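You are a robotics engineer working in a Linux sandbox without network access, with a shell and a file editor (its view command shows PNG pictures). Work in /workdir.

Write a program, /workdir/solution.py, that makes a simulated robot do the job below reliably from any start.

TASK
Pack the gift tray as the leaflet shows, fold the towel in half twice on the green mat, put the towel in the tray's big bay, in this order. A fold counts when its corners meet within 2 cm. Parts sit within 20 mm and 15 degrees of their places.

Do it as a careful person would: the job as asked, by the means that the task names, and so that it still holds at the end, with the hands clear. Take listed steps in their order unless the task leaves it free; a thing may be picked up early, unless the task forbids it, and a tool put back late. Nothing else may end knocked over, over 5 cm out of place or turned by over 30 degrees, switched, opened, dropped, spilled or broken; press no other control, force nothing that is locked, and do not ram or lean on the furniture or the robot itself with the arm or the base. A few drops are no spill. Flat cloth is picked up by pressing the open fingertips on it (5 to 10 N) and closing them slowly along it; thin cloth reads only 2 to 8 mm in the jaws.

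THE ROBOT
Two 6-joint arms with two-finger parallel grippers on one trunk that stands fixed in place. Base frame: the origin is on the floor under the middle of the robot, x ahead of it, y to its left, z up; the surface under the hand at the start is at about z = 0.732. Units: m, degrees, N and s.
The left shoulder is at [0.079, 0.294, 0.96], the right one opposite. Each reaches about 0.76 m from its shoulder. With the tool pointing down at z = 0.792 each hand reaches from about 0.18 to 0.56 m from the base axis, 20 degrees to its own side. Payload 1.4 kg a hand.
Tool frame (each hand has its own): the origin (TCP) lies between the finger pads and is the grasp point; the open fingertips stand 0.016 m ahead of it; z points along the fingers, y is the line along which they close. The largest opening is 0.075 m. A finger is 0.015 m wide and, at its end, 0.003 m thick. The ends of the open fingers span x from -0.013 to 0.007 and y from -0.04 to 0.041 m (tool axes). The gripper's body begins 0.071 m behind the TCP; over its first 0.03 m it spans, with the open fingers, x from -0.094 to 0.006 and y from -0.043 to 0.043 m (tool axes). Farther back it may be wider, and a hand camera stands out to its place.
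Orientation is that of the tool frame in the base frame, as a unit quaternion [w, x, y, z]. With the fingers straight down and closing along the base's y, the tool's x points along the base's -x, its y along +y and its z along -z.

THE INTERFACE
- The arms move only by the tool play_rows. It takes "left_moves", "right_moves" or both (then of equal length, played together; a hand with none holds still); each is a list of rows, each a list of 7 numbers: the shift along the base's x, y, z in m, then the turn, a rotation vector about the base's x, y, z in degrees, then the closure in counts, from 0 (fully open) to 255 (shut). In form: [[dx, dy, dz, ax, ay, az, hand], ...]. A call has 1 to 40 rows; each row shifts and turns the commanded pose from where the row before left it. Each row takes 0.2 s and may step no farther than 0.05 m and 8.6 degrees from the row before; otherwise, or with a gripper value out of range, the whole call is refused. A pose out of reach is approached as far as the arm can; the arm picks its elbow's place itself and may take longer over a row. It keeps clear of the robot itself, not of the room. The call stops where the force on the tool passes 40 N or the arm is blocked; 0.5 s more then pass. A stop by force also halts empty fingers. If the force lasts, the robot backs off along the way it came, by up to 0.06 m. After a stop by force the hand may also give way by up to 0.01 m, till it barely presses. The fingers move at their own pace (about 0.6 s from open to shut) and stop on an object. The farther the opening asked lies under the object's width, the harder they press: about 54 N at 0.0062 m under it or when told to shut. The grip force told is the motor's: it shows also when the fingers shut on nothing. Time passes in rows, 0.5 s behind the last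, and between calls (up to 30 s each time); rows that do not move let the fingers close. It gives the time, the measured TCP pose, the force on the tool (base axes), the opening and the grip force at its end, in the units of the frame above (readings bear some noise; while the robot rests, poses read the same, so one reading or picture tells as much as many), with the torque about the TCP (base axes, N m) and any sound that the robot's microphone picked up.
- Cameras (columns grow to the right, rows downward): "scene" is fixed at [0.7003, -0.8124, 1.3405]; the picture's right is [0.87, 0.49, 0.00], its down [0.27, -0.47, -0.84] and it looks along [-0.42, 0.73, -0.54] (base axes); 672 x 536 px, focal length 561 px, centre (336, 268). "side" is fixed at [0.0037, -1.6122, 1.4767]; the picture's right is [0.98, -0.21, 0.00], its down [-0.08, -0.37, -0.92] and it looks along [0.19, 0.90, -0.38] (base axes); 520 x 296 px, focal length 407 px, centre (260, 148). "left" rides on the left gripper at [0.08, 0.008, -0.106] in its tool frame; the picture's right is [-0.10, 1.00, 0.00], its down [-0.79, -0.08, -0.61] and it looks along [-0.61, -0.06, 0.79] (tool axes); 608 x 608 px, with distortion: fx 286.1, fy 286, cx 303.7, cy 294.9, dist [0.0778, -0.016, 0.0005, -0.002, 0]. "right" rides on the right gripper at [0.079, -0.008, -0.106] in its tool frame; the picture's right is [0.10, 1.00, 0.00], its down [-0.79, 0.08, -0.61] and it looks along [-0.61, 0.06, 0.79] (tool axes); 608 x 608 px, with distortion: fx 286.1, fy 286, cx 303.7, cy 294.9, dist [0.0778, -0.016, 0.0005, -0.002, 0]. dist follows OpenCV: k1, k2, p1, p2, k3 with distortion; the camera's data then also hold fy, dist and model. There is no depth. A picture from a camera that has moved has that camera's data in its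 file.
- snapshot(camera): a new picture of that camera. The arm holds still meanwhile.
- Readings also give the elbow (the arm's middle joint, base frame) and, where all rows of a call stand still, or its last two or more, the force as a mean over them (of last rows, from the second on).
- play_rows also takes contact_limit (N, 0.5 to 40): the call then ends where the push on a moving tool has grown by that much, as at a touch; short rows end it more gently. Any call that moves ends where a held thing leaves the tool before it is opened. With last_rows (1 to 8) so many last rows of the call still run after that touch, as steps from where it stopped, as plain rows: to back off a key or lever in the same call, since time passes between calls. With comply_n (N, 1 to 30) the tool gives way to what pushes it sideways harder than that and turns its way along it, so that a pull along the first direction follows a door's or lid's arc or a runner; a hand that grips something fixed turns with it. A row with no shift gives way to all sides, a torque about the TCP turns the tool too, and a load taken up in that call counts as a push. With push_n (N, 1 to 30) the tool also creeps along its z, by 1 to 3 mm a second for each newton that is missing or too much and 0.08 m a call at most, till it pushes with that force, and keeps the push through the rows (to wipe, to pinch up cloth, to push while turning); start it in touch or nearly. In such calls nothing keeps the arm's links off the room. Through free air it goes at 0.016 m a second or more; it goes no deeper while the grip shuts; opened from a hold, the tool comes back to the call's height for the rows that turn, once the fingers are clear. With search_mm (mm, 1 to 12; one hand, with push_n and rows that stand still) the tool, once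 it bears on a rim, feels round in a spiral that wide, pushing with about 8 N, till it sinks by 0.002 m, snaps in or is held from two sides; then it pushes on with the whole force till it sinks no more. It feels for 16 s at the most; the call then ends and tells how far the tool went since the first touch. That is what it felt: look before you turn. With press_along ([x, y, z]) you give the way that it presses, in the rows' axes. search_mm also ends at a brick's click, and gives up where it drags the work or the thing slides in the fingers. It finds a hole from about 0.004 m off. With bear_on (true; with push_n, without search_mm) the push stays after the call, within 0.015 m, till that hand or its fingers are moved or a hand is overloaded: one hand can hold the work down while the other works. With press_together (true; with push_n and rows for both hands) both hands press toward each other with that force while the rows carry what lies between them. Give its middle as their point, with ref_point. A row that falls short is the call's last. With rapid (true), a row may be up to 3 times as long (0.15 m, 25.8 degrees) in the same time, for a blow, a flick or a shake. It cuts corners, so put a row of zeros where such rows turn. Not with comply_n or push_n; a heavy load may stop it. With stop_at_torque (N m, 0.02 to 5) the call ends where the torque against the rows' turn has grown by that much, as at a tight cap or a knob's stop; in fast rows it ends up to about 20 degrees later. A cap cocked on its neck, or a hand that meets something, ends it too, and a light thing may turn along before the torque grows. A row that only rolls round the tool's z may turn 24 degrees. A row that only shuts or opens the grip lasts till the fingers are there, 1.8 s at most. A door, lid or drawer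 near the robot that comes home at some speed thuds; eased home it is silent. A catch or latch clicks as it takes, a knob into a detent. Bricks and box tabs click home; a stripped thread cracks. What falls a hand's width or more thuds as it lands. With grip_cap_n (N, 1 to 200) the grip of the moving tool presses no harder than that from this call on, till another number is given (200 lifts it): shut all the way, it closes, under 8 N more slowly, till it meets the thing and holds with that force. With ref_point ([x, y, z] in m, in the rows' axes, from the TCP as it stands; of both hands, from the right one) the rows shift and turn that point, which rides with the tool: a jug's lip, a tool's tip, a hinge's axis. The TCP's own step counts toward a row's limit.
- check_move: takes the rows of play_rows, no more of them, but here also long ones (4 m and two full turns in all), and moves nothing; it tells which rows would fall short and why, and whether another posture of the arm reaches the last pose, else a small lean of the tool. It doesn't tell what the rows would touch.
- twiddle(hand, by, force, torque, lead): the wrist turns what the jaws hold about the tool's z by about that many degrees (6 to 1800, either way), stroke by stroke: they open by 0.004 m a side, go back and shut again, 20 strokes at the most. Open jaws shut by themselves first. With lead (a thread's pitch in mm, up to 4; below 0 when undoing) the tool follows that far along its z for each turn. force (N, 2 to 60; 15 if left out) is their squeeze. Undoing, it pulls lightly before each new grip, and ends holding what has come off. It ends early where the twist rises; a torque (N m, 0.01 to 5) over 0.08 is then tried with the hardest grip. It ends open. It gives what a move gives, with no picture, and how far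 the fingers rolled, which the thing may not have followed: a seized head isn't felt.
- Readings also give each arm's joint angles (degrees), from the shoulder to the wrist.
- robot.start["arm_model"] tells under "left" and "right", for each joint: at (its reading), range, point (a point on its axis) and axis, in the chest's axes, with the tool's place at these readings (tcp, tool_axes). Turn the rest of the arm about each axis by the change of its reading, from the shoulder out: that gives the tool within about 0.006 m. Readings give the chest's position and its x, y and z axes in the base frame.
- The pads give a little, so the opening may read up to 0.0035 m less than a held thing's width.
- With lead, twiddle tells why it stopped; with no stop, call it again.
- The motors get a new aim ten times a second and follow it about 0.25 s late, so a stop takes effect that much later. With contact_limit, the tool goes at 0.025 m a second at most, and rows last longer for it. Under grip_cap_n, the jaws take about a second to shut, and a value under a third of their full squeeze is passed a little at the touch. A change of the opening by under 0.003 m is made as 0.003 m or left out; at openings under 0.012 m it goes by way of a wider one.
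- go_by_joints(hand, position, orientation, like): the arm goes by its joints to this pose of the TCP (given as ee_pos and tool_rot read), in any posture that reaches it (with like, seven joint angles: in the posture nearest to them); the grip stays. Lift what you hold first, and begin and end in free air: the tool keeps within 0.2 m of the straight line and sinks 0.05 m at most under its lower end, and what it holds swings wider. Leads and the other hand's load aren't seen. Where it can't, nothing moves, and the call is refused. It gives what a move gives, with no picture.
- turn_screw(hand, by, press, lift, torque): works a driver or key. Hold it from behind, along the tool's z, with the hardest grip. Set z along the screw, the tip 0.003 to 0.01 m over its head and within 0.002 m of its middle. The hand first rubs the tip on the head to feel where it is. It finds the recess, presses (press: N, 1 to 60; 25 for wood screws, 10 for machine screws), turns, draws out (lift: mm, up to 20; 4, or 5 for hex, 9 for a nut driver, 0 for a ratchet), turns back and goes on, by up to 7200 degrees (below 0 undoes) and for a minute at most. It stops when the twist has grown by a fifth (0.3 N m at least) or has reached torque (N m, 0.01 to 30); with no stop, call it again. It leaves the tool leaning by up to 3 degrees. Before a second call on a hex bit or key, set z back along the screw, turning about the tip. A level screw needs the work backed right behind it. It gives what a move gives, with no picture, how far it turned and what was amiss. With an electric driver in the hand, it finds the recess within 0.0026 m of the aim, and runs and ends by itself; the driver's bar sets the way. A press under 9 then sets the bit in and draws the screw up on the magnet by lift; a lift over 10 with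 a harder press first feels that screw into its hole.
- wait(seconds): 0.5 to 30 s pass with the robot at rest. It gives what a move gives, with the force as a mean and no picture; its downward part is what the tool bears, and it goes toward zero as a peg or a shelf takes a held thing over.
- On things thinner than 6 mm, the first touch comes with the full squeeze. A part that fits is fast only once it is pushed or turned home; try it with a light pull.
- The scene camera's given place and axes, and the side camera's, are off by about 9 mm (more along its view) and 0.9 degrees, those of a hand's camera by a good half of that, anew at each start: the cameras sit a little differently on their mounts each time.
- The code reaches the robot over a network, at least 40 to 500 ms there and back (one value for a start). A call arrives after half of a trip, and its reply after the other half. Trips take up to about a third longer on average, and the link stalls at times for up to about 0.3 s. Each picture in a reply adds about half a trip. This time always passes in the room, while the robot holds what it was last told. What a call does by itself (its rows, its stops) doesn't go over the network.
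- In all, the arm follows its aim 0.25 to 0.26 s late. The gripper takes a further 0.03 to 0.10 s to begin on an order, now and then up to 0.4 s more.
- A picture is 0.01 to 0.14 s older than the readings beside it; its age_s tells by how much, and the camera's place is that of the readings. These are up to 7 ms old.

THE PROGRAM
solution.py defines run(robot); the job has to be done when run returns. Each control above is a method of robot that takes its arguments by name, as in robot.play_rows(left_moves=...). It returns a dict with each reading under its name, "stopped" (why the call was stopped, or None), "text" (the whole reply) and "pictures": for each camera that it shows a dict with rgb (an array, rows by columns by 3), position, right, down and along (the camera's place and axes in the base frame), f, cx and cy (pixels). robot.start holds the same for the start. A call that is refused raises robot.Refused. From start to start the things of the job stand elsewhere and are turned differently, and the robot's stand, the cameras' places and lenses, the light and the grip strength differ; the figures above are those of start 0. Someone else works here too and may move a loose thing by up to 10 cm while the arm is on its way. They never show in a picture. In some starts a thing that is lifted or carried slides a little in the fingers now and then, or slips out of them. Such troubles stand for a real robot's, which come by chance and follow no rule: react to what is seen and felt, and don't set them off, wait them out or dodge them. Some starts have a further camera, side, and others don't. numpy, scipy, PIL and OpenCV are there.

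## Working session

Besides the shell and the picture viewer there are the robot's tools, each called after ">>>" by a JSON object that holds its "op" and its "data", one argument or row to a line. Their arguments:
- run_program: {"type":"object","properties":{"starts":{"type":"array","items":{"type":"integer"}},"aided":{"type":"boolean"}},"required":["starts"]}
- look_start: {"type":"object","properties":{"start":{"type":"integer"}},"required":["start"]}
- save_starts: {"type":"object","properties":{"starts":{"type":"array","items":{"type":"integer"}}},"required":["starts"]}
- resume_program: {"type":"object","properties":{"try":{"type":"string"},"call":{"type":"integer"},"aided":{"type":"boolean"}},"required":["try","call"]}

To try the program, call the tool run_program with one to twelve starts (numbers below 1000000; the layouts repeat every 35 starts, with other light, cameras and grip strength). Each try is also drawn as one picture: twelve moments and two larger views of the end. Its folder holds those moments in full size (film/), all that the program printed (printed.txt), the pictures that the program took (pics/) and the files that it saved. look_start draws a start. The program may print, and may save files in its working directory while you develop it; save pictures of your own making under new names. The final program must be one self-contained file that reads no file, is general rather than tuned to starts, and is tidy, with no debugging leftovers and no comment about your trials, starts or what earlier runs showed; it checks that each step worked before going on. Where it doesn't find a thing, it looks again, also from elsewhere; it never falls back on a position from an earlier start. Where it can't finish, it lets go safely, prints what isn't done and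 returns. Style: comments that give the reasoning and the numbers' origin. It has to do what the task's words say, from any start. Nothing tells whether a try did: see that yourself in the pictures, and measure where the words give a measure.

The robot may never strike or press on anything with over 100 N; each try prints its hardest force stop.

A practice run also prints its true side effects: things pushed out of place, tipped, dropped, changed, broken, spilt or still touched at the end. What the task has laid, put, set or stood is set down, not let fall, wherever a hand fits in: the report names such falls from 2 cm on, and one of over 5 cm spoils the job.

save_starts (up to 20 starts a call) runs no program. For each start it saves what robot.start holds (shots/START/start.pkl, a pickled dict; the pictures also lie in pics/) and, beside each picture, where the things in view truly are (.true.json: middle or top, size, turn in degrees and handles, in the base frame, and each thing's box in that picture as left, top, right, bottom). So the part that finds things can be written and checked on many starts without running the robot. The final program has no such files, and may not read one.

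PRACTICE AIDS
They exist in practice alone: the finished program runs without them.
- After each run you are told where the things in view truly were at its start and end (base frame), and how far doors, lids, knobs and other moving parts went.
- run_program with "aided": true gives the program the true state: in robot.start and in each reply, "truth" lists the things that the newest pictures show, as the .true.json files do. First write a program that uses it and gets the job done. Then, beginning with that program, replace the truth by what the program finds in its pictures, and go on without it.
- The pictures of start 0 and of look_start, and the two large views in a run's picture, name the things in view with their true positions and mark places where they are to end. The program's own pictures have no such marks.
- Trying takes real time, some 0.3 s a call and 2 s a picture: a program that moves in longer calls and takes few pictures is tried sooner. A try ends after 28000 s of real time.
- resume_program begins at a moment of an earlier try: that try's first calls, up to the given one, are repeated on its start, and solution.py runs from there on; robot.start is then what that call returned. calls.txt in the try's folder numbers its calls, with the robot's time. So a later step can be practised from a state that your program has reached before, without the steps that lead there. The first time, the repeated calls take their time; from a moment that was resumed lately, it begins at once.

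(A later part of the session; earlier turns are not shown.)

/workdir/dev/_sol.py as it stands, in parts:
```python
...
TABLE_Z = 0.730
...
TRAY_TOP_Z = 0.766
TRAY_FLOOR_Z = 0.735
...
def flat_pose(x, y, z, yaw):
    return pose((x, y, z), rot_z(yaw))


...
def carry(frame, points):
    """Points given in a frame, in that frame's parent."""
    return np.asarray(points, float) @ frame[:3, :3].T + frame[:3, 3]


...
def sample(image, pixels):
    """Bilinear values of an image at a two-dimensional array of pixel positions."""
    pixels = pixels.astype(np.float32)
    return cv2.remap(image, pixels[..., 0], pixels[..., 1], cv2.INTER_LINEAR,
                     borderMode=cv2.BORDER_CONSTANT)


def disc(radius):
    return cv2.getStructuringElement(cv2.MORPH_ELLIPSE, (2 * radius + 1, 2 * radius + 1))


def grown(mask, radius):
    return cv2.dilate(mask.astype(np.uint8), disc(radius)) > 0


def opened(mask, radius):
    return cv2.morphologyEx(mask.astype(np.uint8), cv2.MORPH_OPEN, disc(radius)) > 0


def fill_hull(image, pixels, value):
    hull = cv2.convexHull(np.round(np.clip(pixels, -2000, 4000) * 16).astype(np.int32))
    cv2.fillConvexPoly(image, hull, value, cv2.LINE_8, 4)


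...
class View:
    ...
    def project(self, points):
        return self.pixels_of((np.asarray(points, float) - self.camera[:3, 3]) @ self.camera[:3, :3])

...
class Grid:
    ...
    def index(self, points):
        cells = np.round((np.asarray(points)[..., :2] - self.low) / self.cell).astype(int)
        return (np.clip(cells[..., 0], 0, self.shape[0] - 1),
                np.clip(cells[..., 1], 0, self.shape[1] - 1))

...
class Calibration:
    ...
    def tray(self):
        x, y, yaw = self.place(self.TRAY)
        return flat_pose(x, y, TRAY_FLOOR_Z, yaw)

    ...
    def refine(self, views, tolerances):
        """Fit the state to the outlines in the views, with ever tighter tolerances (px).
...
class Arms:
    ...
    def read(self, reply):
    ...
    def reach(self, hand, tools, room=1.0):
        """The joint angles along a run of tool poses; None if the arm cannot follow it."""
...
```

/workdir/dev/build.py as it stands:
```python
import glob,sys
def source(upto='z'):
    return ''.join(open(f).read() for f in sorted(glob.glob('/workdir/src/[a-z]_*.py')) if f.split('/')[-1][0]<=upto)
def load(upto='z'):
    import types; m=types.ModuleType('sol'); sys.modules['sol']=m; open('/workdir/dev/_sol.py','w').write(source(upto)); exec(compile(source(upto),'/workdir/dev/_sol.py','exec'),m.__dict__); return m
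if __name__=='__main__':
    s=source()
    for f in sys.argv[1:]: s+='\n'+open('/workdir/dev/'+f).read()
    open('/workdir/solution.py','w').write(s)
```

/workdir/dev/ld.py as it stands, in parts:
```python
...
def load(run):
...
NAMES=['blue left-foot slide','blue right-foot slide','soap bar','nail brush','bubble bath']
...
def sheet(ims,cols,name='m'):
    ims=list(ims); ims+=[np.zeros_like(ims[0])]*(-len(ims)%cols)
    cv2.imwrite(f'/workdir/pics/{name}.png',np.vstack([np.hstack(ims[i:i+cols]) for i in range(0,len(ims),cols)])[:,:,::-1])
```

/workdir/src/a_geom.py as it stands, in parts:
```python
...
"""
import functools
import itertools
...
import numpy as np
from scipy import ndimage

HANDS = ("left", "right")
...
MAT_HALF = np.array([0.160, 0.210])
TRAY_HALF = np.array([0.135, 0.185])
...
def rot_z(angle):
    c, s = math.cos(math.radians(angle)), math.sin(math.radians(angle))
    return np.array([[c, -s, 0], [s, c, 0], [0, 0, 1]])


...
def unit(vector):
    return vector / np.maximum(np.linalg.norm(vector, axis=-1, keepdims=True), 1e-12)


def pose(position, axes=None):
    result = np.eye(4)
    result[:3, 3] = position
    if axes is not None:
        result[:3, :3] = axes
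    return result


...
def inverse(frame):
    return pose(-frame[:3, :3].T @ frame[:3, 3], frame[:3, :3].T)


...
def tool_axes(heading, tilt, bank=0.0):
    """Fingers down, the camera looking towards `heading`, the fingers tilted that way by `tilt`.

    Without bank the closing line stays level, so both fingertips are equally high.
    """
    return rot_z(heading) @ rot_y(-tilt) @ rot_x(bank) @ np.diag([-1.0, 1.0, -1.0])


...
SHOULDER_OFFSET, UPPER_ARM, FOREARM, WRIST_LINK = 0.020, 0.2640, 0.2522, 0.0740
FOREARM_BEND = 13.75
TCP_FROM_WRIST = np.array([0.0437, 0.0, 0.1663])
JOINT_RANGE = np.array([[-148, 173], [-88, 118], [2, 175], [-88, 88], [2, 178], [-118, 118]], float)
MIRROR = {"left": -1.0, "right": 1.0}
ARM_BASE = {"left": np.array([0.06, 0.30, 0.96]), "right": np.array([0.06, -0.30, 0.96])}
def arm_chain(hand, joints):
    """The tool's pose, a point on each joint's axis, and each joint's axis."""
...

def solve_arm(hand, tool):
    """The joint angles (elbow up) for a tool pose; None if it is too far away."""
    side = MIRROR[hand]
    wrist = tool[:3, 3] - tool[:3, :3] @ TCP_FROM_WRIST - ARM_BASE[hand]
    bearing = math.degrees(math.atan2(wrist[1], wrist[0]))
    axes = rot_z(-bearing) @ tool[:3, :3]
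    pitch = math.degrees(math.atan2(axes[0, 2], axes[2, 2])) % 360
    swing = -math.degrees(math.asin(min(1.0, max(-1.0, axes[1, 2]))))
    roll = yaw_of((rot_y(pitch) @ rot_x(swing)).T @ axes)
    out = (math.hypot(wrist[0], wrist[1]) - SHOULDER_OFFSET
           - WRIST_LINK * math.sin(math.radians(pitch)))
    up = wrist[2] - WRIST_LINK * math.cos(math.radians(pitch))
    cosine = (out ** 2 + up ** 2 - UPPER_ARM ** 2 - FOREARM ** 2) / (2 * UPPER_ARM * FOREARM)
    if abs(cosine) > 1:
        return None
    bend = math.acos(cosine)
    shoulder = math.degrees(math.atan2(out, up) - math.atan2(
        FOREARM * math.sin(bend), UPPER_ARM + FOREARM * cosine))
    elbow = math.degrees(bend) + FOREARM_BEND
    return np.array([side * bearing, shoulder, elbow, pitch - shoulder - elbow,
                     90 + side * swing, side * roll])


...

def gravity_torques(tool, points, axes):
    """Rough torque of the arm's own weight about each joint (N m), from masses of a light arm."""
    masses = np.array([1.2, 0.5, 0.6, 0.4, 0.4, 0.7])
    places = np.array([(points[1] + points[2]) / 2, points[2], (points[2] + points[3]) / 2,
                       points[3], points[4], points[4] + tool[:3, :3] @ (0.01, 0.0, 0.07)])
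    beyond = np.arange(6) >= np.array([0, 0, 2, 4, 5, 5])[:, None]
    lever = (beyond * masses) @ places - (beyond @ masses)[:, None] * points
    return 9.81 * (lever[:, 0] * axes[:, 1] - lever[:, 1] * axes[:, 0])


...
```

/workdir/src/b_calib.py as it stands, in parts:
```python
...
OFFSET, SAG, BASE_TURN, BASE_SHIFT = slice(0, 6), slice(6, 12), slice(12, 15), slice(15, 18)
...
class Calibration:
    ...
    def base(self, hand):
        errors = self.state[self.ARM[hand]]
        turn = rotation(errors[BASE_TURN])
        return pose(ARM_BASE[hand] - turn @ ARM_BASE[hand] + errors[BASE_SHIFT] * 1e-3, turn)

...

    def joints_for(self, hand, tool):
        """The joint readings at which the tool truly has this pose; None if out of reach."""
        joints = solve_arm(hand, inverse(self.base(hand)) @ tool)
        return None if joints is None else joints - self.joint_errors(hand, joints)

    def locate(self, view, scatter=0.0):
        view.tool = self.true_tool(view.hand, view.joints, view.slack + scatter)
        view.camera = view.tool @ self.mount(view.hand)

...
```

View /workdir/pics/m.png

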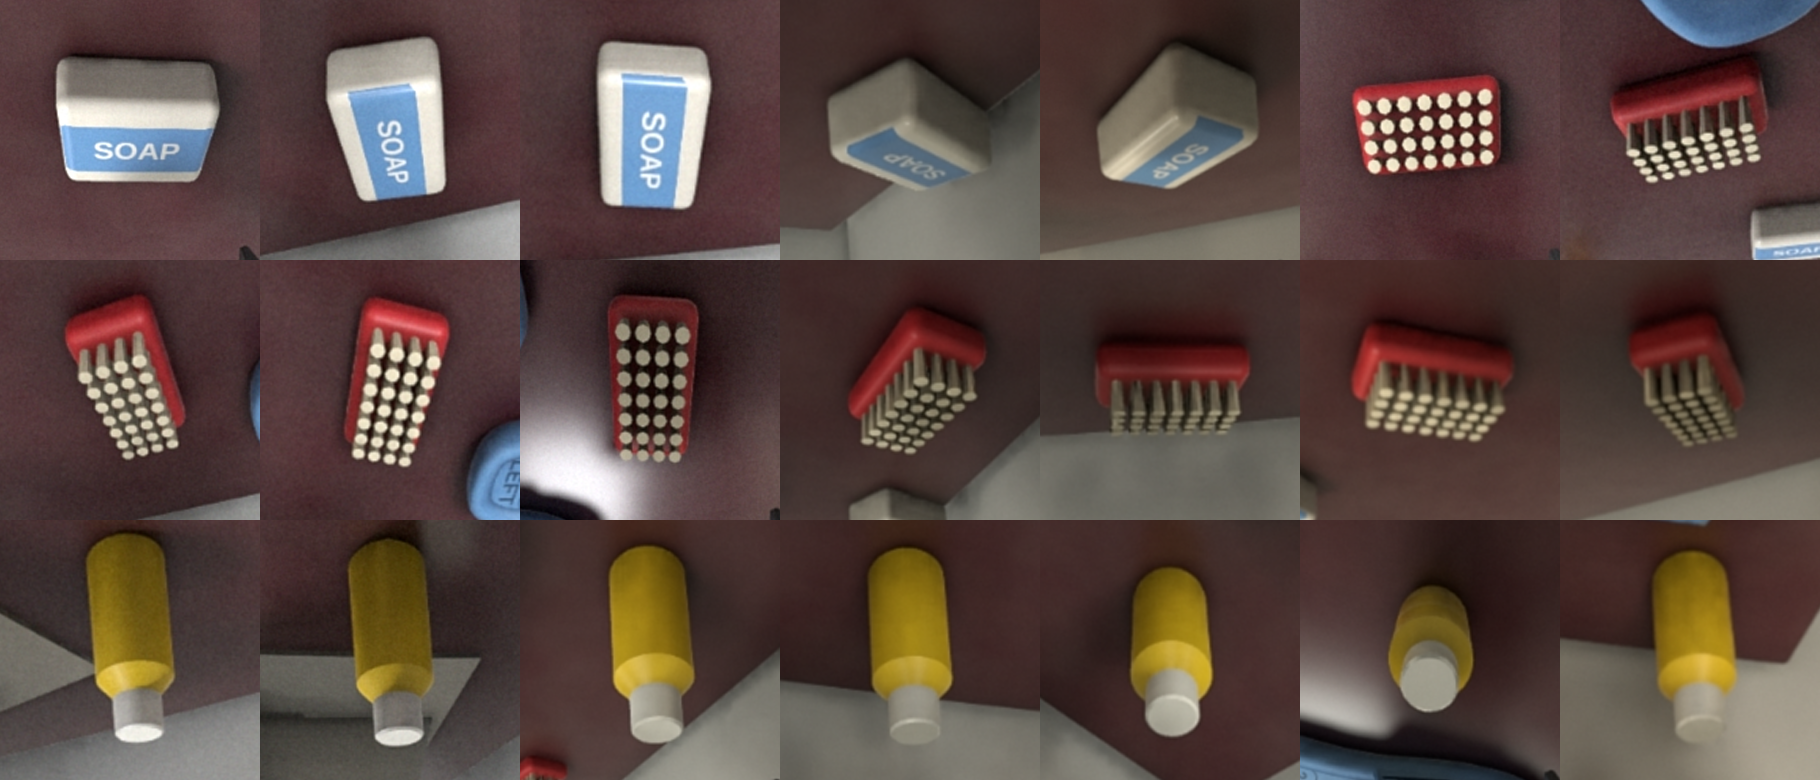

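```bash
cd /workdir/dev; cat > carve.py <<'E'
from ld import *
xs,ys,zs=np.arange(-102,103,1.5),np.arange(-45,46,1.5),np.arange(0,68,1.5)
P=np.stack(np.meshgrid(xs,ys,zs,indexing='ij'),-1)*1e-3
out_=np.zeros(P.shape[:3]); n=0
for r in ('007_start0','007_start24','007_start21'):
    arms,V,d,G=load(r)
    for v in V:
        if 'slide' not in v.e.get('part',''): continue
        t=d['T'][v.e['part']]; F=G@flat_pose(*t['centre'][:2],TABLE_Z,t['yaw']+90)
        Q=P*[1,1 if 'right' in v.e['part'] else -1,1]
        px=v.project(carry(F,Q.reshape(len(xs),-1,3))); bg=((v.table|v.green)&v.clear).astype(np.float32)
        out_+=sample(bg,px).reshape(out_.shape); n+=1
occ=out_<1.6
ims=[]
top=np.where(occ,zs,0).max(2); bot=np.where(occ,zs,70).min(2)
for a in (top*4,np.clip(255-bot*12,0,255)): ims.append(cv2.resize(cv2.applyColorMap(a.T[::-1].astype(np.uint8),cv2.COLORMAP_TURBO),None,fx=6,fy=6,interpolation=0))
ims.append(cv2.resize(np.dstack([occ.sum(1).T[::-1]*4]*3).astype(np.uint8),None,fx=6,fy=6,interpolation=0))
cv2.imwrite('../pics/m.png',np.vstack(ims))
for i in range(2,len(xs),5):
    o=occ[i]
    if o.any(): print(xs[i],[(ys[o[:,k]].min(),ys[o[:,k]].max()) if o[:,k].any() else None for k in (0,4,8,12,16,24,32)],zs[o.any(0)][[0,-1]])
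E
python3 carve.py | sed 's/np.float64//g'
```

```text
-91.5 [None, ((-13.5), (12.0)), ((-16.5), (18.0)), ((-15.0), (18.0)), ((-13.5), (15.0)), None, None] [ 3. 27.]
-84.0 [((-18.0), (21.0)), ((-21.0), (22.5)), ((-22.5), (24.0)), ((-22.5), (24.0)), ((-21.0), (22.5)), None, None] [ 0. 33.]
-76.5 [((-22.5), (24.0)), ((-24.0), (25.5)), ((-25.5), (27.0)), ((-25.5), (27.0)), ((-24.0), (25.5)), ((-10.5), (3.0)), None] [ 0.  37.5]
-69.0 [((-22.5), (25.5)), ((-25.5), (28.5)), ((-27.0), (28.5)), ((-27.0), (28.5)), ((-25.5), (25.5)), ((-13.5), (7.5)), None] [ 0.  40.5]
-61.5 [((-24.0), (25.5)), ((-27.0), (28.5)), ((-27.0), (30.0)), ((-28.5), (30.0)), ((-27.0), (25.5)), ((-13.5), (7.5)), None] [ 0.  43.5]
-54.0 [((-22.5), (25.5)), ((-27.0), (28.5)), ((-27.0), (30.0)), ((-28.5), (30.0)), ((-25.5), (25.5)), ((-13.5), (7.5)), None] [ 0.  43.5]
-46.5 [((-22.5), (25.5)), ((-25.5), (28.5)), ((-27.0), (28.5)), ((-28.5), (30.0)), ((-25.5), (25.5)), ((-13.5), (7.5)), None] [ 0.  43.5]
-39.0 [((-24.0), (25.5)), ((-27.0), (28.5)), ((-27.0), (28.5)), ((-28.5), (30.0)), ((-25.5), (25.5)), ((-15.0), (9.0)), None] [ 0.  43.5]
-31.5 [((-24.0), (25.5)), ((-27.0), (28.5)), ((-28.5), (30.0)), ((-28.5), (30.0)), ((-27.0), (25.5)), ((-15.0), (6.0)), None] [ 0.  43.5]
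-24.0 [((-25.5), (27.0)), ((-28.5), (28.5)), ((-30.0), (30.0)), ((-30.0), (30.0)), ((-27.0), (27.0)), ((-15.0), (19.5)), ((-10.5), (6.0))] [ 0.  52.5]
-16.5 [((-25.5), (27.0)), ((-28.5), (30.0)), ((-30.0), (30.0)), ((-31.5), (31.5)), ((-31.5), (31.5)), ((-27.0), (28.5)), ((-22.5), (21.0))] [ 0. 63.]
-9.0 [((-27.0), (28.5)), ((-30.0), (30.0)), ((-31.5), (31.5)), ((-33.0), (33.0)), ((-31.5), (33.0)), ((-30.0), (30.0)), ((-25.5), (27.0))] [ 0. 66.]
-1.5 [((-28.5), (30.0)), ((-31.5), (31.5)), ((-33.0), (33.0)), ((-33.0), (33.0)), ((-33.0), (33.0)), ((-30.0), (31.5)), ((-27.0), (27.0))] [ 0.  67.5]
6.0 [((-30.0), (31.5)), ((-33.0), (33.0)), ((-34.5), (34.5)), ((-34.5), (34.5)), ((-33.0), (34.5)), ((-30.0), (33.0)), ((-25.5), (25.5))] [ 0. 63.]
13.5 [((-30.0), (33.0)), ((-33.0), (34.5)), ((-34.5), (36.0)), ((-36.0), (36.0)), ((-34.5), (36.0)), ((-31.5), (33.0)), ((-24.0), (24.0))] [ 0. 60.]
21.0 [((-31.5), (34.5)), ((-34.5), (36.0)), ((-36.0), (37.5)), ((-36.0), (37.5)), ((-34.5), (36.0)), ((-28.5), (33.0)), ((-19.5), (22.5))] [ 0. 57.]
28.5 [((-31.5), (34.5)), ((-34.5), (37.5)), ((-36.0), (37.5)), ((-36.0), (37.5)), ((-34.5), (37.5)), ((-30.0), (33.0)), ((-18.0), (16.5))] [ 0.  55.5]
36.0 [((-31.5), (34.5)), ((-36.0), (37.5)), ((-36.0), (39.0)), ((-37.5), (39.0)), ((-36.0), (37.5)), ((-28.5), (31.5)), ((-16.5), (9.0))] [ 0.  52.5]
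43.5 [((-31.5), (36.0)), ((-34.5), (37.5)), ((-36.0), (39.0)), ((-36.0), (39.0)), ((-34.5), (37.5)), ((-28.5), (31.5)), ((-10.5), (-4.5))] [ 0.  49.5]
51.0 [((-31.5), (34.5)), ((-34.5), (37.5)), ((-36.0), (37.5)), ((-36.0), (39.0)), ((-34.5), (37.5)), ((-24.0), (28.5)), None] [ 0. 45.]
58.5 [((-30.0), (34.5)), ((-34.5), (37.5)), ((-34.5), (37.5)), ((-34.5), (37.5)), ((-33.0), (36.0)), ((-19.5), (10.5)), None] [ 0.  43.5]
66.0 [((-28.5), (33.0)), ((-31.5), (36.0)), ((-33.0), (36.0)), ((-33.0), (36.0)), ((-30.0), (34.5)), ((-16.5), (10.5)), None] [ 0. 42.]
73.5 [((-24.0), (31.5)), ((-28.5), (33.0)), ((-30.0), (34.5)), ((-30.0), (34.5)), ((-28.5), (30.0)), ((-12.0), (7.5)), None] [ 0. 39.]
81.0 [((-19.5), (28.5)), ((-24.0), (30.0)), ((-25.5), (30.0)), ((-25.5), (30.0)), ((-24.0), (28.5)), ((-1.5), (1.5)), None] [ 0. 36.]
88.5 [((-13.5), (25.5)), ((-18.0), (25.5)), ((-19.5), (25.5)), ((-19.5), (24.0)), ((-18.0), (22.5)), None, None] [ 0.  31.5]
96.0 [((-4.5), (19.5)), ((-6.0), (19.5)), ((-7.5), (13.5)), ((-4.5), (9.0)), None, None, None] [ 0. 21.]
```

View /workdir/pics/m.png

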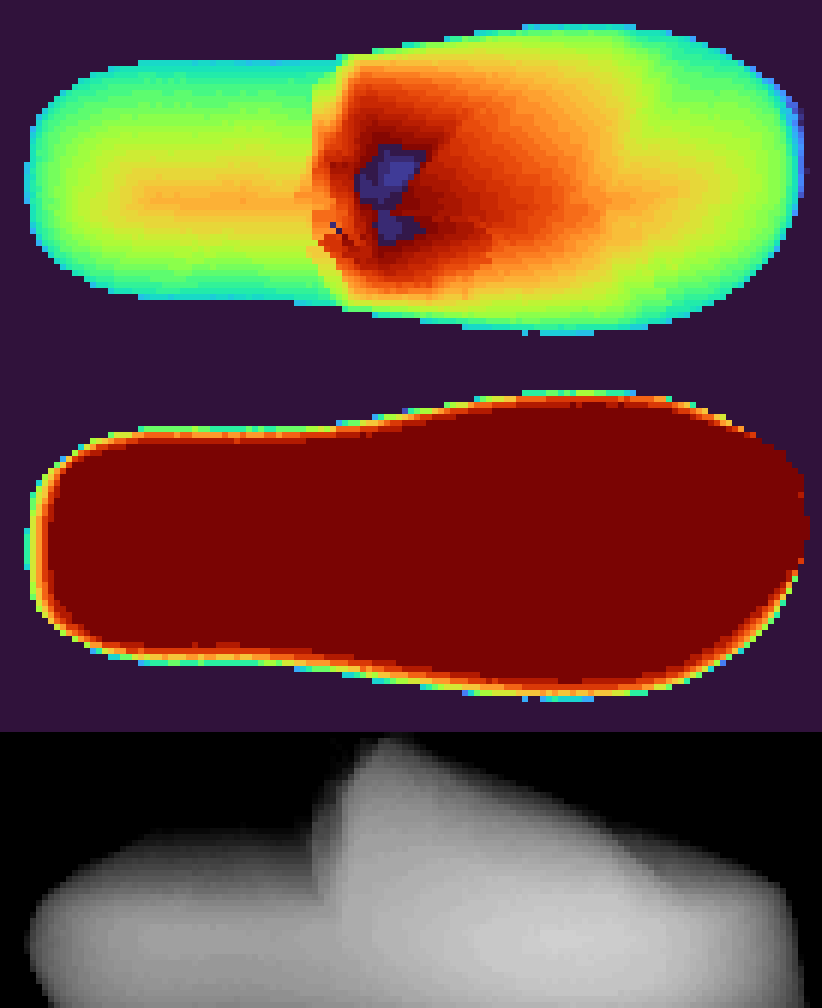

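```bash
cd /workdir; cat > src/c_parts.py <<'E'


# ---------------------------------------------------------------------------------------------
# The parts: shapes (mm), grips, and their places as the leaflet shows them
# ---------------------------------------------------------------------------------------------

def rounded_box(half_x, half_y, low, high, radius):
    directions = unit(np.array([d for d in itertools.product((0, 1), repeat=3) if any(d)], float))
    corner = np.array([half_x, half_y, (high - low) / 2]) - radius + radius * directions
    return np.vstack([corner * signs for signs in itertools.product((-1, 1), repeat=3)]) + (
        0, 0, (low + high) / 2)


def turned_shape(*profile):
    """A body of revolution from (radius, height) pairs."""
    angles = np.radians(np.arange(0, 360, 15))
    return np.vstack([np.c_[r * np.cos(angles), r * np.sin(angles), np.full(len(angles), z)]
                      for r, z in profile])


# The right slide, toe towards +x, measured from its silhouettes. The sole: x, right and left edge.
SOLE = np.array([(-94.5, -6, 6), (-91, -17, 17), (-84, -23, 23), (-72, -26.5, 27), (-55, -28, 28.5),
                 (-35, -28.5, 28.5), (-15, -31.5, 30.5), (10, -35, 35), (33, -37.5, 37.5),
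                 (55, -35.5, 37), (70, -30.5, 33.5), (82, -22.5, 28), (90, -12, 21), (94.5, 1, 12)])
# Its side: height, and how far it is drawn in there.
SOLE_SIDE = np.array([(0, 4.5), (5, 1.5), (12, 0), (19, 0.5), (24, 3.5)])
# The strap's rear and front arch: x and y of the right foot, of the left foot, x and z of the top.
STRAP = np.array([(-17, -31, -17, 31, -13, 62), (58, -34, 52, 36, 47, 44)])


def slide_pieces(side):
    pieces = []
    for rows in (SOLE[:6], SOLE[5:8], SOLE[7:]):       # the waist is hollow, each stretch convex
        pieces.append(np.array([(x * (1 - inset / 94.5), y, z) for x, right, left in rows
                                for z, inset in SOLE_SIDE
                                for y in (right + inset * (left - right) / 56,
                                          left - inset * (left - right) / 56)]))
    across = (1 - np.cos(np.radians(np.arange(0, 181, 15)))) / 2
    rise = np.sin(np.radians(np.arange(0, 181, 15)))
    arches = []
    for x0, y0, x1, y1, top_x, top_z in STRAP:
        xs = x0 + (x1 - x0) * across
        arches.append(np.c_[xs + (top_x - (x0 + x1) / 2) * rise, y0 + (y1 - y0) * across,
                            20 + (top_z - 20) * rise ** 0.8])
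    return [("blue", piece * (1, side, 1)) for piece in pieces + [np.vstack(arches)]]


Grip = collections.namedtuple("Grip", "cost tool width")     # the tool's pose in the part's frame
PINCH = np.array([-0.002, 0.0, 0.009])       # the middle of the pads' last 14 mm, in tool axes


class Part:
    """A thing to be packed: convex pieces of one colour each, listed from the bottom up.

    A pinch is (x, y, z, heading of the hand, width, cost); `turns` are the turns about the
    vertical that leave the part looking the same; `place` is its (x, y) in the tray.
    """

    def __init__(self, name, pieces, pinches, turns, place):
        self.name, self.turns = name, turns
        self.pieces = [(colour, corners * 1e-3) for colour, corners in pieces]
        self.corners = np.vstack([corners for _, corners in self.pieces])
        self.middle = (self.corners.min(0) + self.corners.max(0)) / 2
        self.place = np.array(place) * 1e-3
        self.pinches = pinches
        self.pose = None         # None while it is not known where the part lies

    def solids(self, frame=None):
        return [carry(self.pose if frame is None else frame, corners) for _, corners in self.pieces]

    def depth_inside(self, points):
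        """How deep the deepest of these points (part's frame) lies in the part."""
        return max(-(points @ faces[:, :3].T + faces[:, 3]).max(1).min() for faces in self.faces)

    @functools.cached_property
    def faces(self):
        return [spatial.ConvexHull(corners, qhull_options="QJ").equations for _, corners in self.pieces]

    @functools.cached_property
    def grips(self):
        """Every pinch with the hand turned all the way round the line along which it closes."""
        grips = []
        for *point, heading, width, cost in self.pinches:
            for tilt in range(-176, 180, 4):
                axes = tool_axes(heading, tilt)
                grips.append(Grip(cost, pose(np.array(point) * 1e-3 - axes @ PINCH, axes), width * 1e-3))
        return grips


def box_pinches(half_x, half_y, heights):
    """Across the length or the width, at the middle or, to reach further, nearer one end."""
    pinches = []
    for heading, along, across in ((0, half_x, half_y), (90, half_y, half_x)):
        for flip, share, (z, cost) in itertools.product((0, 180), (0, 0.35, 0.62), heights):
            x, y, _ = rot_z(heading + flip) @ (-share * along, 0, 0)
            pinches.append((x, y, z, heading + flip, 2 * across, cost + 4 * share))
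    return pinches


def make_parts():
    """The parts in the leaflet's order. The tray's x points from the slides' heels to their toes."""
    # A slide is held by its sole, as near the strap (and its centre of weight) as the hand fits.
    waist = [(x, 0, 14, heading, 57, (-30 - x) / 12) for x in (-30, -38, -46, -58, -72)
             for heading in (0, 180)]
    soap = [("white", rounded_box(30, 21, 0, 26, 4.5)), ("blue", rounded_box(28, 11.5, 25.6, 26, 0))]
    brush = [("red", rounded_box(30, 17, 0, 12, 3)), ("cream", rounded_box(26, 13.5, 12, 26, 0))]
    bottle = [("yellow", turned_shape((15, 0), (16, 1), (16, 52), (10, 59))),
              ("white", turned_shape((10, 59), (10, 73)))]
    round_body = [(0, 0, z, heading, 32, cost) for z, cost in ((43, 0), (30, 1))
                  for heading in range(0, 360, 15)]
    return [Part("left slide", slide_pieces(-1), waist, [0], (-30, -52)),
            Part("right slide", slide_pieces(1), waist, [0], (-30, -136)),
            Part("soap", soap, box_pinches(30, 21, ((13, 0), (20, 0.5))), [90, 270], (102, -43)),
            Part("brush", brush, box_pinches(30, 17, ((10, 0),)), [90, 270], (102, -115)),
            Part("bottle", bottle, round_body, range(0, 360, 15), (102, -157))]
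E
sed -i 's/^import functools/import collections\nimport functools/; s/^from scipy import ndimage/from scipy import ndimage, spatial/' src/a_geom.py
sed -i 's/^FINE_GRID = .*/FINE_GRID = Grid((0.1, -0.8), (0.9, 0.75), 0.001)/' src/d_space.py
cat > src/g_sight.py <<'E'


# ---------------------------------------------------------------------------------------------
# Finding the parts
# ---------------------------------------------------------------------------------------------

def model_edges(view, part, frame, spacing=4.0):
    """Points on the part's colour boundaries as the view would show them.

    Returns them in the part's frame, their outward normals in the picture, and their colours.
    """
    labels = np.zeros((view.height, view.width), np.uint8)
    points, normals, colours = [], [], []
    for colour, corners in part.pieces:
        pixels = view.project(carry(frame, corners))
        fill_hull(labels, pixels, COLOURS.index(colour) + 1)
        ring = cv2.convexHull(pixels.astype(np.float32), returnPoints=False).ravel()
        ring = np.append(ring, ring[0])
        sides = np.diff(pixels[ring], axis=0)
        marks = np.r_[0, np.linalg.norm(sides, axis=1).cumsum()]
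        at = np.arange(spacing / 2, marks[-1], max(spacing, marks[-1] / 400))
        points.append(np.array([np.interp(at, marks, column) for column in corners[ring].T]).T)
        along = unit(sides)[np.searchsorted(marks, at) - 1]
        normals.append(np.c_[along[:, 1], -along[:, 0]])
        colours.append(np.full(len(at), COLOURS.index(colour)))
    points, normals, colours = np.vstack(points), np.vstack(normals), np.concatenate(colours)
    beside = view.project(carry(frame, points))[:, None] + normals[:, None] * np.array([[-2], [2]])
    beside = np.round(beside).astype(int)
    keep = ((beside >= 0) & (beside < (view.width, view.height))).all((1, 2))
    columns, rows = beside[keep].T
    keep[keep] = ((labels[rows[0], columns[0]] == colours[keep] + 1)
                  & (labels[rows[1], columns[1]] != colours[keep] + 1) & view.clear[rows, columns].all(0))
    return points[keep], normals[keep], colours[keep]
E
cat > dev/t_col.py <<'E'
from ld import *
import sol
sol.COLOURS=['blue','white','red','cream','yellow']
parts=make_parts(); S={}
for r in ('007_start0','007_start24','007_start21'):
    arms,V,d,G=load(r)
    for v in V:
        n=v.e.get('part')
        if not n: continue
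        p=parts[NAMES.index(n)]; t=d['T'][n]; F=G@flat_pose(*t['centre'][:2],TABLE_Z,t['yaw']+(90 if 'slide' in n else 0))
        lab=np.zeros((608,608),np.uint8)
        for c,k in p.pieces: fill_hull(lab,v.project(carry(F,k)),sol.COLOURS.index(c)+1)
        for i,c in enumerate(sol.COLOURS):
            m=(cv2.erode((lab==i+1).astype(np.uint8),disc(4))>0)&v.clear
            if m.any(): S.setdefault((p.name[-5:],c),[]).append(np.c_[v.shares[m],v.brightness[m]])
        m=grown(lab,25)&~grown(lab,6)&v.clear&opened(v.table,2); S.setdefault(('bg','table'),[]).append(np.c_[v.shares[m],v.brightness[m]])
    for v in V[:15]:
        for nm,F,half,cl in (('towel',arms.calibration.mat,MAT_HALF-.05,v.blue),('stripe',arms.calibration.mat,MAT_HALF-.05,~v.blue&(v.brightness>400)),('wood',arms.calibration.tray,TRAY_HALF-.01,v.wood)):
            lab=np.zeros((608,608),np.uint8); c=carry(F,np.array([(1,1,0),(1,-1,0),(-1,1,0),(-1,-1,0)])*np.r_[half,0])
            if ((c-v.camera[:3,3])@v.camera[:3,2]).min()<.05: continue
            fill_hull(lab,v.project(c),1); m=(cv2.erode((lab*cl).astype(np.uint8),disc(2))>0)&v.clear; S.setdefault(('bg',nm),[]).append(np.c_[v.shares[m],v.brightness[m]][::7])
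for k,a in S.items():
    a=np.vstack(a); f=np.c_[a[:,0]-a[:,1],a[:,1]-a[:,2],a[:,3]]
    print(k,len(a),'r-g',np.percentile(f[:,0],[2,20,50,80,98]).round(3),'g-b',np.percentile(f[:,1],[2,20,50,80,98]).round(3),'br',np.percentile(f[:,2],[2,20,50,80,98]).round())
E
cd dev; python3 t_col.py
```

```text
('slide', 'blue') 597564 r-g [-0.112 -0.099 -0.093 -0.085 -0.066] g-b [-0.125 -0.099 -0.09  -0.081 -0.062] br [104. 243. 339. 409. 487.]
('bg', 'table') 470773 r-g [0.057 0.091 0.12  0.145 0.222] g-b [-0.075 -0.004  0.006  0.013  0.028] br [ 62. 129. 166. 197. 256.]
('soap', 'blue') 7589 r-g [-0.099 -0.093 -0.078 -0.04  -0.019] g-b [-0.087 -0.082 -0.069 -0.028 -0.005] br [322. 409. 463. 523. 637.]
('soap', 'white') 17001 r-g [0.003 0.011 0.014 0.021 0.027] g-b [0.02  0.03  0.034 0.042 0.046] br [195. 275. 380. 587. 693.]
('brush', 'cream') 24363 r-g [0.016 0.022 0.038 0.125 0.333] g-b [0.015 0.049 0.057 0.067 0.088] br [ 72. 167. 277. 427. 623.]
('brush', 'red') 4887 r-g [0.339 0.417 0.476 0.505 0.536] g-b [-0.024 -0.01  -0.002  0.003  0.01 ] br [ 87. 116. 156. 200. 291.]
('ottle', 'white') 4369 r-g [0.001 0.007 0.008 0.012 0.022] g-b [0.021 0.026 0.029 0.032 0.04 ] br [304. 441. 500. 557. 671.]
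('ottle', 'yellow') 18556 r-g [0.066 0.084 0.098 0.106 0.116] g-b [0.223 0.289 0.32  0.337 0.345] br [155. 202. 269. 351. 496.]
('bg', 'towel') 119504 r-g [-0.081 -0.077 -0.072 -0.064 -0.049] g-b [-0.077 -0.07  -0.066 -0.059 -0.046] br [343. 432. 465. 500. 543.]
('bg', 'stripe') 23643 r-g [-0.01  -0.002  0.001  0.004  0.008] g-b [-0.005  0.005  0.009  0.012  0.016] br [488. 587. 624. 660. 711.]
('bg', 'wood') 86962 r-g [0.056 0.074 0.084 0.098 0.152] g-b [0.101 0.111 0.121 0.136 0.172] br [177. 384. 495. 569. 651.]
```

```bash
cd /workdir; python3 - <<'E'
p='/workdir/src/a_geom.py'; s=open(p).read()
a=s.index('def solve_arm'); b=s.index('def gravity_torques')
s=s[:a]+'''def solve_arm(hand, tools):
    """The joint angles (elbow up) for one tool pose or an array of them; NaN where too far away."""
    side = MIRROR[hand]
    x, y, z = np.moveaxis(tools[..., :3, 3] - tools[..., :3, :3] @ TCP_FROM_WRIST - ARM_BASE[hand], -1, 0)
    bearing = np.arctan2(y, x)
    # The tool's axes as seen in the arm's own upright plane.
    c, s = np.cos(bearing)[..., None], np.sin(bearing)[..., None]
    ahead = c * tools[..., 0, :3] + s * tools[..., 1, :3]
    aside = c * tools[..., 1, :3] - s * tools[..., 0, :3]
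    pitch = np.arctan2(ahead[..., 2], tools[..., 2, 2]) % (2 * np.pi)
    swing = -np.arcsin(np.clip(aside[..., 2], -1, 1))
    roll = np.arctan2(aside[..., 0], aside[..., 1])
    out = np.hypot(x, y) - SHOULDER_OFFSET - WRIST_LINK * np.sin(pitch)
    up = z - WRIST_LINK * np.cos(pitch)
    cosine = (out ** 2 + up ** 2 - UPPER_ARM ** 2 - FOREARM ** 2) / (2 * UPPER_ARM * FOREARM)
    bend = np.arccos(np.where(np.abs(cosine) <= 1, cosine, np.nan))
    shoulder = np.arctan2(out, up) - np.arctan2(FOREARM * np.sin(bend), UPPER_ARM + FOREARM * cosine)
    elbow = bend + math.radians(FOREARM_BEND)
    return np.degrees(np.stack([side * bearing, shoulder, elbow, pitch - shoulder - elbow,
                                np.pi / 2 + side * swing, side * roll], -1))


def joint_room(joints):
    """Degrees to the nearest joint limit; an elbow within 10 degrees of straight counts as one."""
    room = np.minimum(joints - JOINT_RANGE[:, 0], JOINT_RANGE[:, 1] - joints).min(-1)
    return np.nan_to_num(np.minimum(room, joints[..., 2] - FOREARM_BEND - 10), nan=-180.0)


'''+s[b:]
open(p,'w').write(s)
p='/workdir/src/b_calib.py'; s=open(p).read()
a=s.index('    def joints_for'); b=s.index('    def locate')
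s=s[:a]+'''    def rough_joints(self, hand, tools):
        """For an array of tool poses, the joint readings, leaving out the arm's sag."""
        return solve_arm(hand, inverse(self.base(hand)) @ tools) - self.state[self.ARM[hand]][OFFSET]

    def joints_for(self, hand, tool):
        """The joint readings at which the tool truly has this pose; NaN if it is out of reach."""
        joints = self.rough_joints(hand, tool)
        if np.isnan(joints).any():
            return joints
        return joints - self.state[self.ARM[hand]][SAG] * gravity_torques(*arm_chain(hand, joints))

'''+s[b:]
open(p,'w').write(s)
p='/workdir/src/c_parts.py'; s=open(p).read()
s=s.replace('''Grip = collections.namedtuple("Grip", "cost tool width")     # the tool's pose in the part's frame
''','')
a=s.index('    @functools.cached_property\n    def faces'); b=s.index('def box_pinches')
s=s[:a].rstrip()+'\n\n\n'+s[b:]
s=s.replace('''        self.pinches = pinches
''','''        self.faces = [spatial.ConvexHull(corners).equations for _, corners in self.pieces]
        # A grip is the tool's pose in the part's frame: a pinch, with the hand turned by any
        # angle about the line along which it closes.
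        grips = [(pose(np.array(point) * 1e-3 - tool_axes(heading, tilt) @ PINCH,
                       tool_axes(heading, tilt)), width * 1e-3, cost)
                 for *point, heading, width, cost in pinches for tilt in range(-177, 180, 3)]
        self.grips, self.widths, self.grip_costs = map(np.array, zip(*grips))
''')
open(p,'w').write(s)
E
cd dev; python3 - <<'E'
from ld import *
rng=np.random.default_rng(0)
for h in HANDS:
    for _ in range(4):
        q=np.array([rng.uniform(-60,60),rng.uniform(0,60),rng.uniform(40,120),rng.uniform(-20,80),rng.uniform(40,140),rng.uniform(-115,115)])
        print((solve_arm(h,arm_chain(h,q)[0])-q).round(4))
t=time.time(); P=make_parts(); print(time.time()-t,[len(p.grips) for p in P])
E
```

```text
[ 0. -0. -0.  0.  0.  0.]
[ 0. -0. -0.  0.  0.  0.]
[ 0. -0. -0.  0.  0.  0.]
[-0. -0.  0.  0.  0. -0.]
[-0. -0.  0.  0.  0. -0.]
[ 0.  0.  0. -0.  0.  0.]
[ 0.  0. -0. -0.  0.  0.]
[ 0. -0.  0.  0.  0.  0.]
0.3143959045410156 [1190, 1190, 2856, 1428, 5712]
```

```bash
cd /workdir/dev; python3 - <<'E'
from ld import *
ims=[]
for r in ('007_start0','007_start21'):
    arms,V,d,G=load(r); C=arms.calibration
    g=np.stack(np.meshgrid(np.arange(150,-150,-.5),np.arange(200,-200,-.5),indexing='ij'),-1)*1e-3
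    P=carry(C.tray,np.dstack([g,np.full(g.shape[:2],TRAY_TOP_Z-TRAY_FLOOR_Z)]))
    acc=0;n=0
    for v in V[8:15]:
        C.refine([v],(1,1)); px=v.project(P); w=sample(v.clear.astype(np.float32),px)[...,None]; acc=acc+sample(v.colours,px)*w; n=n+w
    im=np.clip(acc/(n+1e-6),0,255).astype(np.uint8); ims.append(im)
    br=im.astype(float).sum(2)
    print('x prof',[(150-.5*i,int(x)) for i,x in enumerate(br[:,500:700].mean(1)) if 64<150-.5*i<82 or 124<150-.5*i<138][::2])
    print('y prof',[(200-.5*i,int(x)) for i,x in enumerate(br[250:450].mean(0)) if abs(200-.5*i)<7 or 174<-(200-.5*i)<188][::2])
sheet(ims,2)
E
```

```text
x prof [(137.5, 306), (136.5, 320), (135.5, 376), (134.5, 467), (133.5, 538), (132.5, 564), (131.5, 550), (130.5, 489), (129.5, 406), (128.5, 346), (127.5, 314), (126.5, 297), (125.5, 285), (124.5, 275), (81.0, 450), (80.0, 447), (79.0, 444), (78.0, 439), (77.0, 431), (76.0, 423), (75.0, 426), (74.0, 479), (73.0, 546), (72.0, 571), (71.0, 544), (70.0, 450), (69.0, 371), (68.0, 338), (67.0, 321), (66.0, 306), (65.0, 289)]
y prof [(6.5, 373), (5.5, 367), (4.5, 362), (3.5, 356), (2.5, 351), (1.5, 349), (0.5, 359), (-0.5, 390), (-1.5, 423), (-2.5, 429), (-3.5, 424), (-4.5, 403), (-5.5, 348), (-6.5, 310), (-175.0, 121), (-176.0, 120), (-177.0, 122), (-178.0, 133), (-179.0, 160), (-180.0, 193), (-181.0, 214), (-182.0, 215), (-183.0, 196), (-184.0, 159), (-185.0, 121), (-186.0, 98), (-187.0, 88)]
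x prof [(137.5, 344), (136.5, 359), (135.5, 381), (134.5, 410), (133.5, 445), (132.5, 482), (131.5, 515), (130.5, 537), (129.5, 545), (128.5, 535), (127.5, 509), (126.5, 473), (125.5, 433), (124.5, 393), (81.0, 415), (80.0, 418), (79.0, 420), (78.0, 422), (77.0, 424), (76.0, 429), (75.0, 440), (74.0, 460), (73.0, 490), (72.0, 524), (71.0, 551), (70.0, 560), (69.0, 545), (68.0, 507), (67.0, 456), (66.0, 406), (65.0, 365)]
y prof [(6.5, 369), (5.5, 359), (4.5, 352), (3.5, 349), (2.5, 352), (1.5, 366), (0.5, 396), (-0.5, 441), (-1.5, 485), (-2.5, 513), (-3.5, 518), (-4.5, 503), (-5.5, 475), (-6.5, 445), (-175.0, 352), (-176.0, 350), (-177.0, 359), (-178.0, 382), (-179.0, 425), (-180.0, 498), (-181.0, 583), (-182.0, 608), (-183.0, 590), (-184.0, 544), (-185.0, 451), (-186.0, 347), (-187.0, 310)]
```

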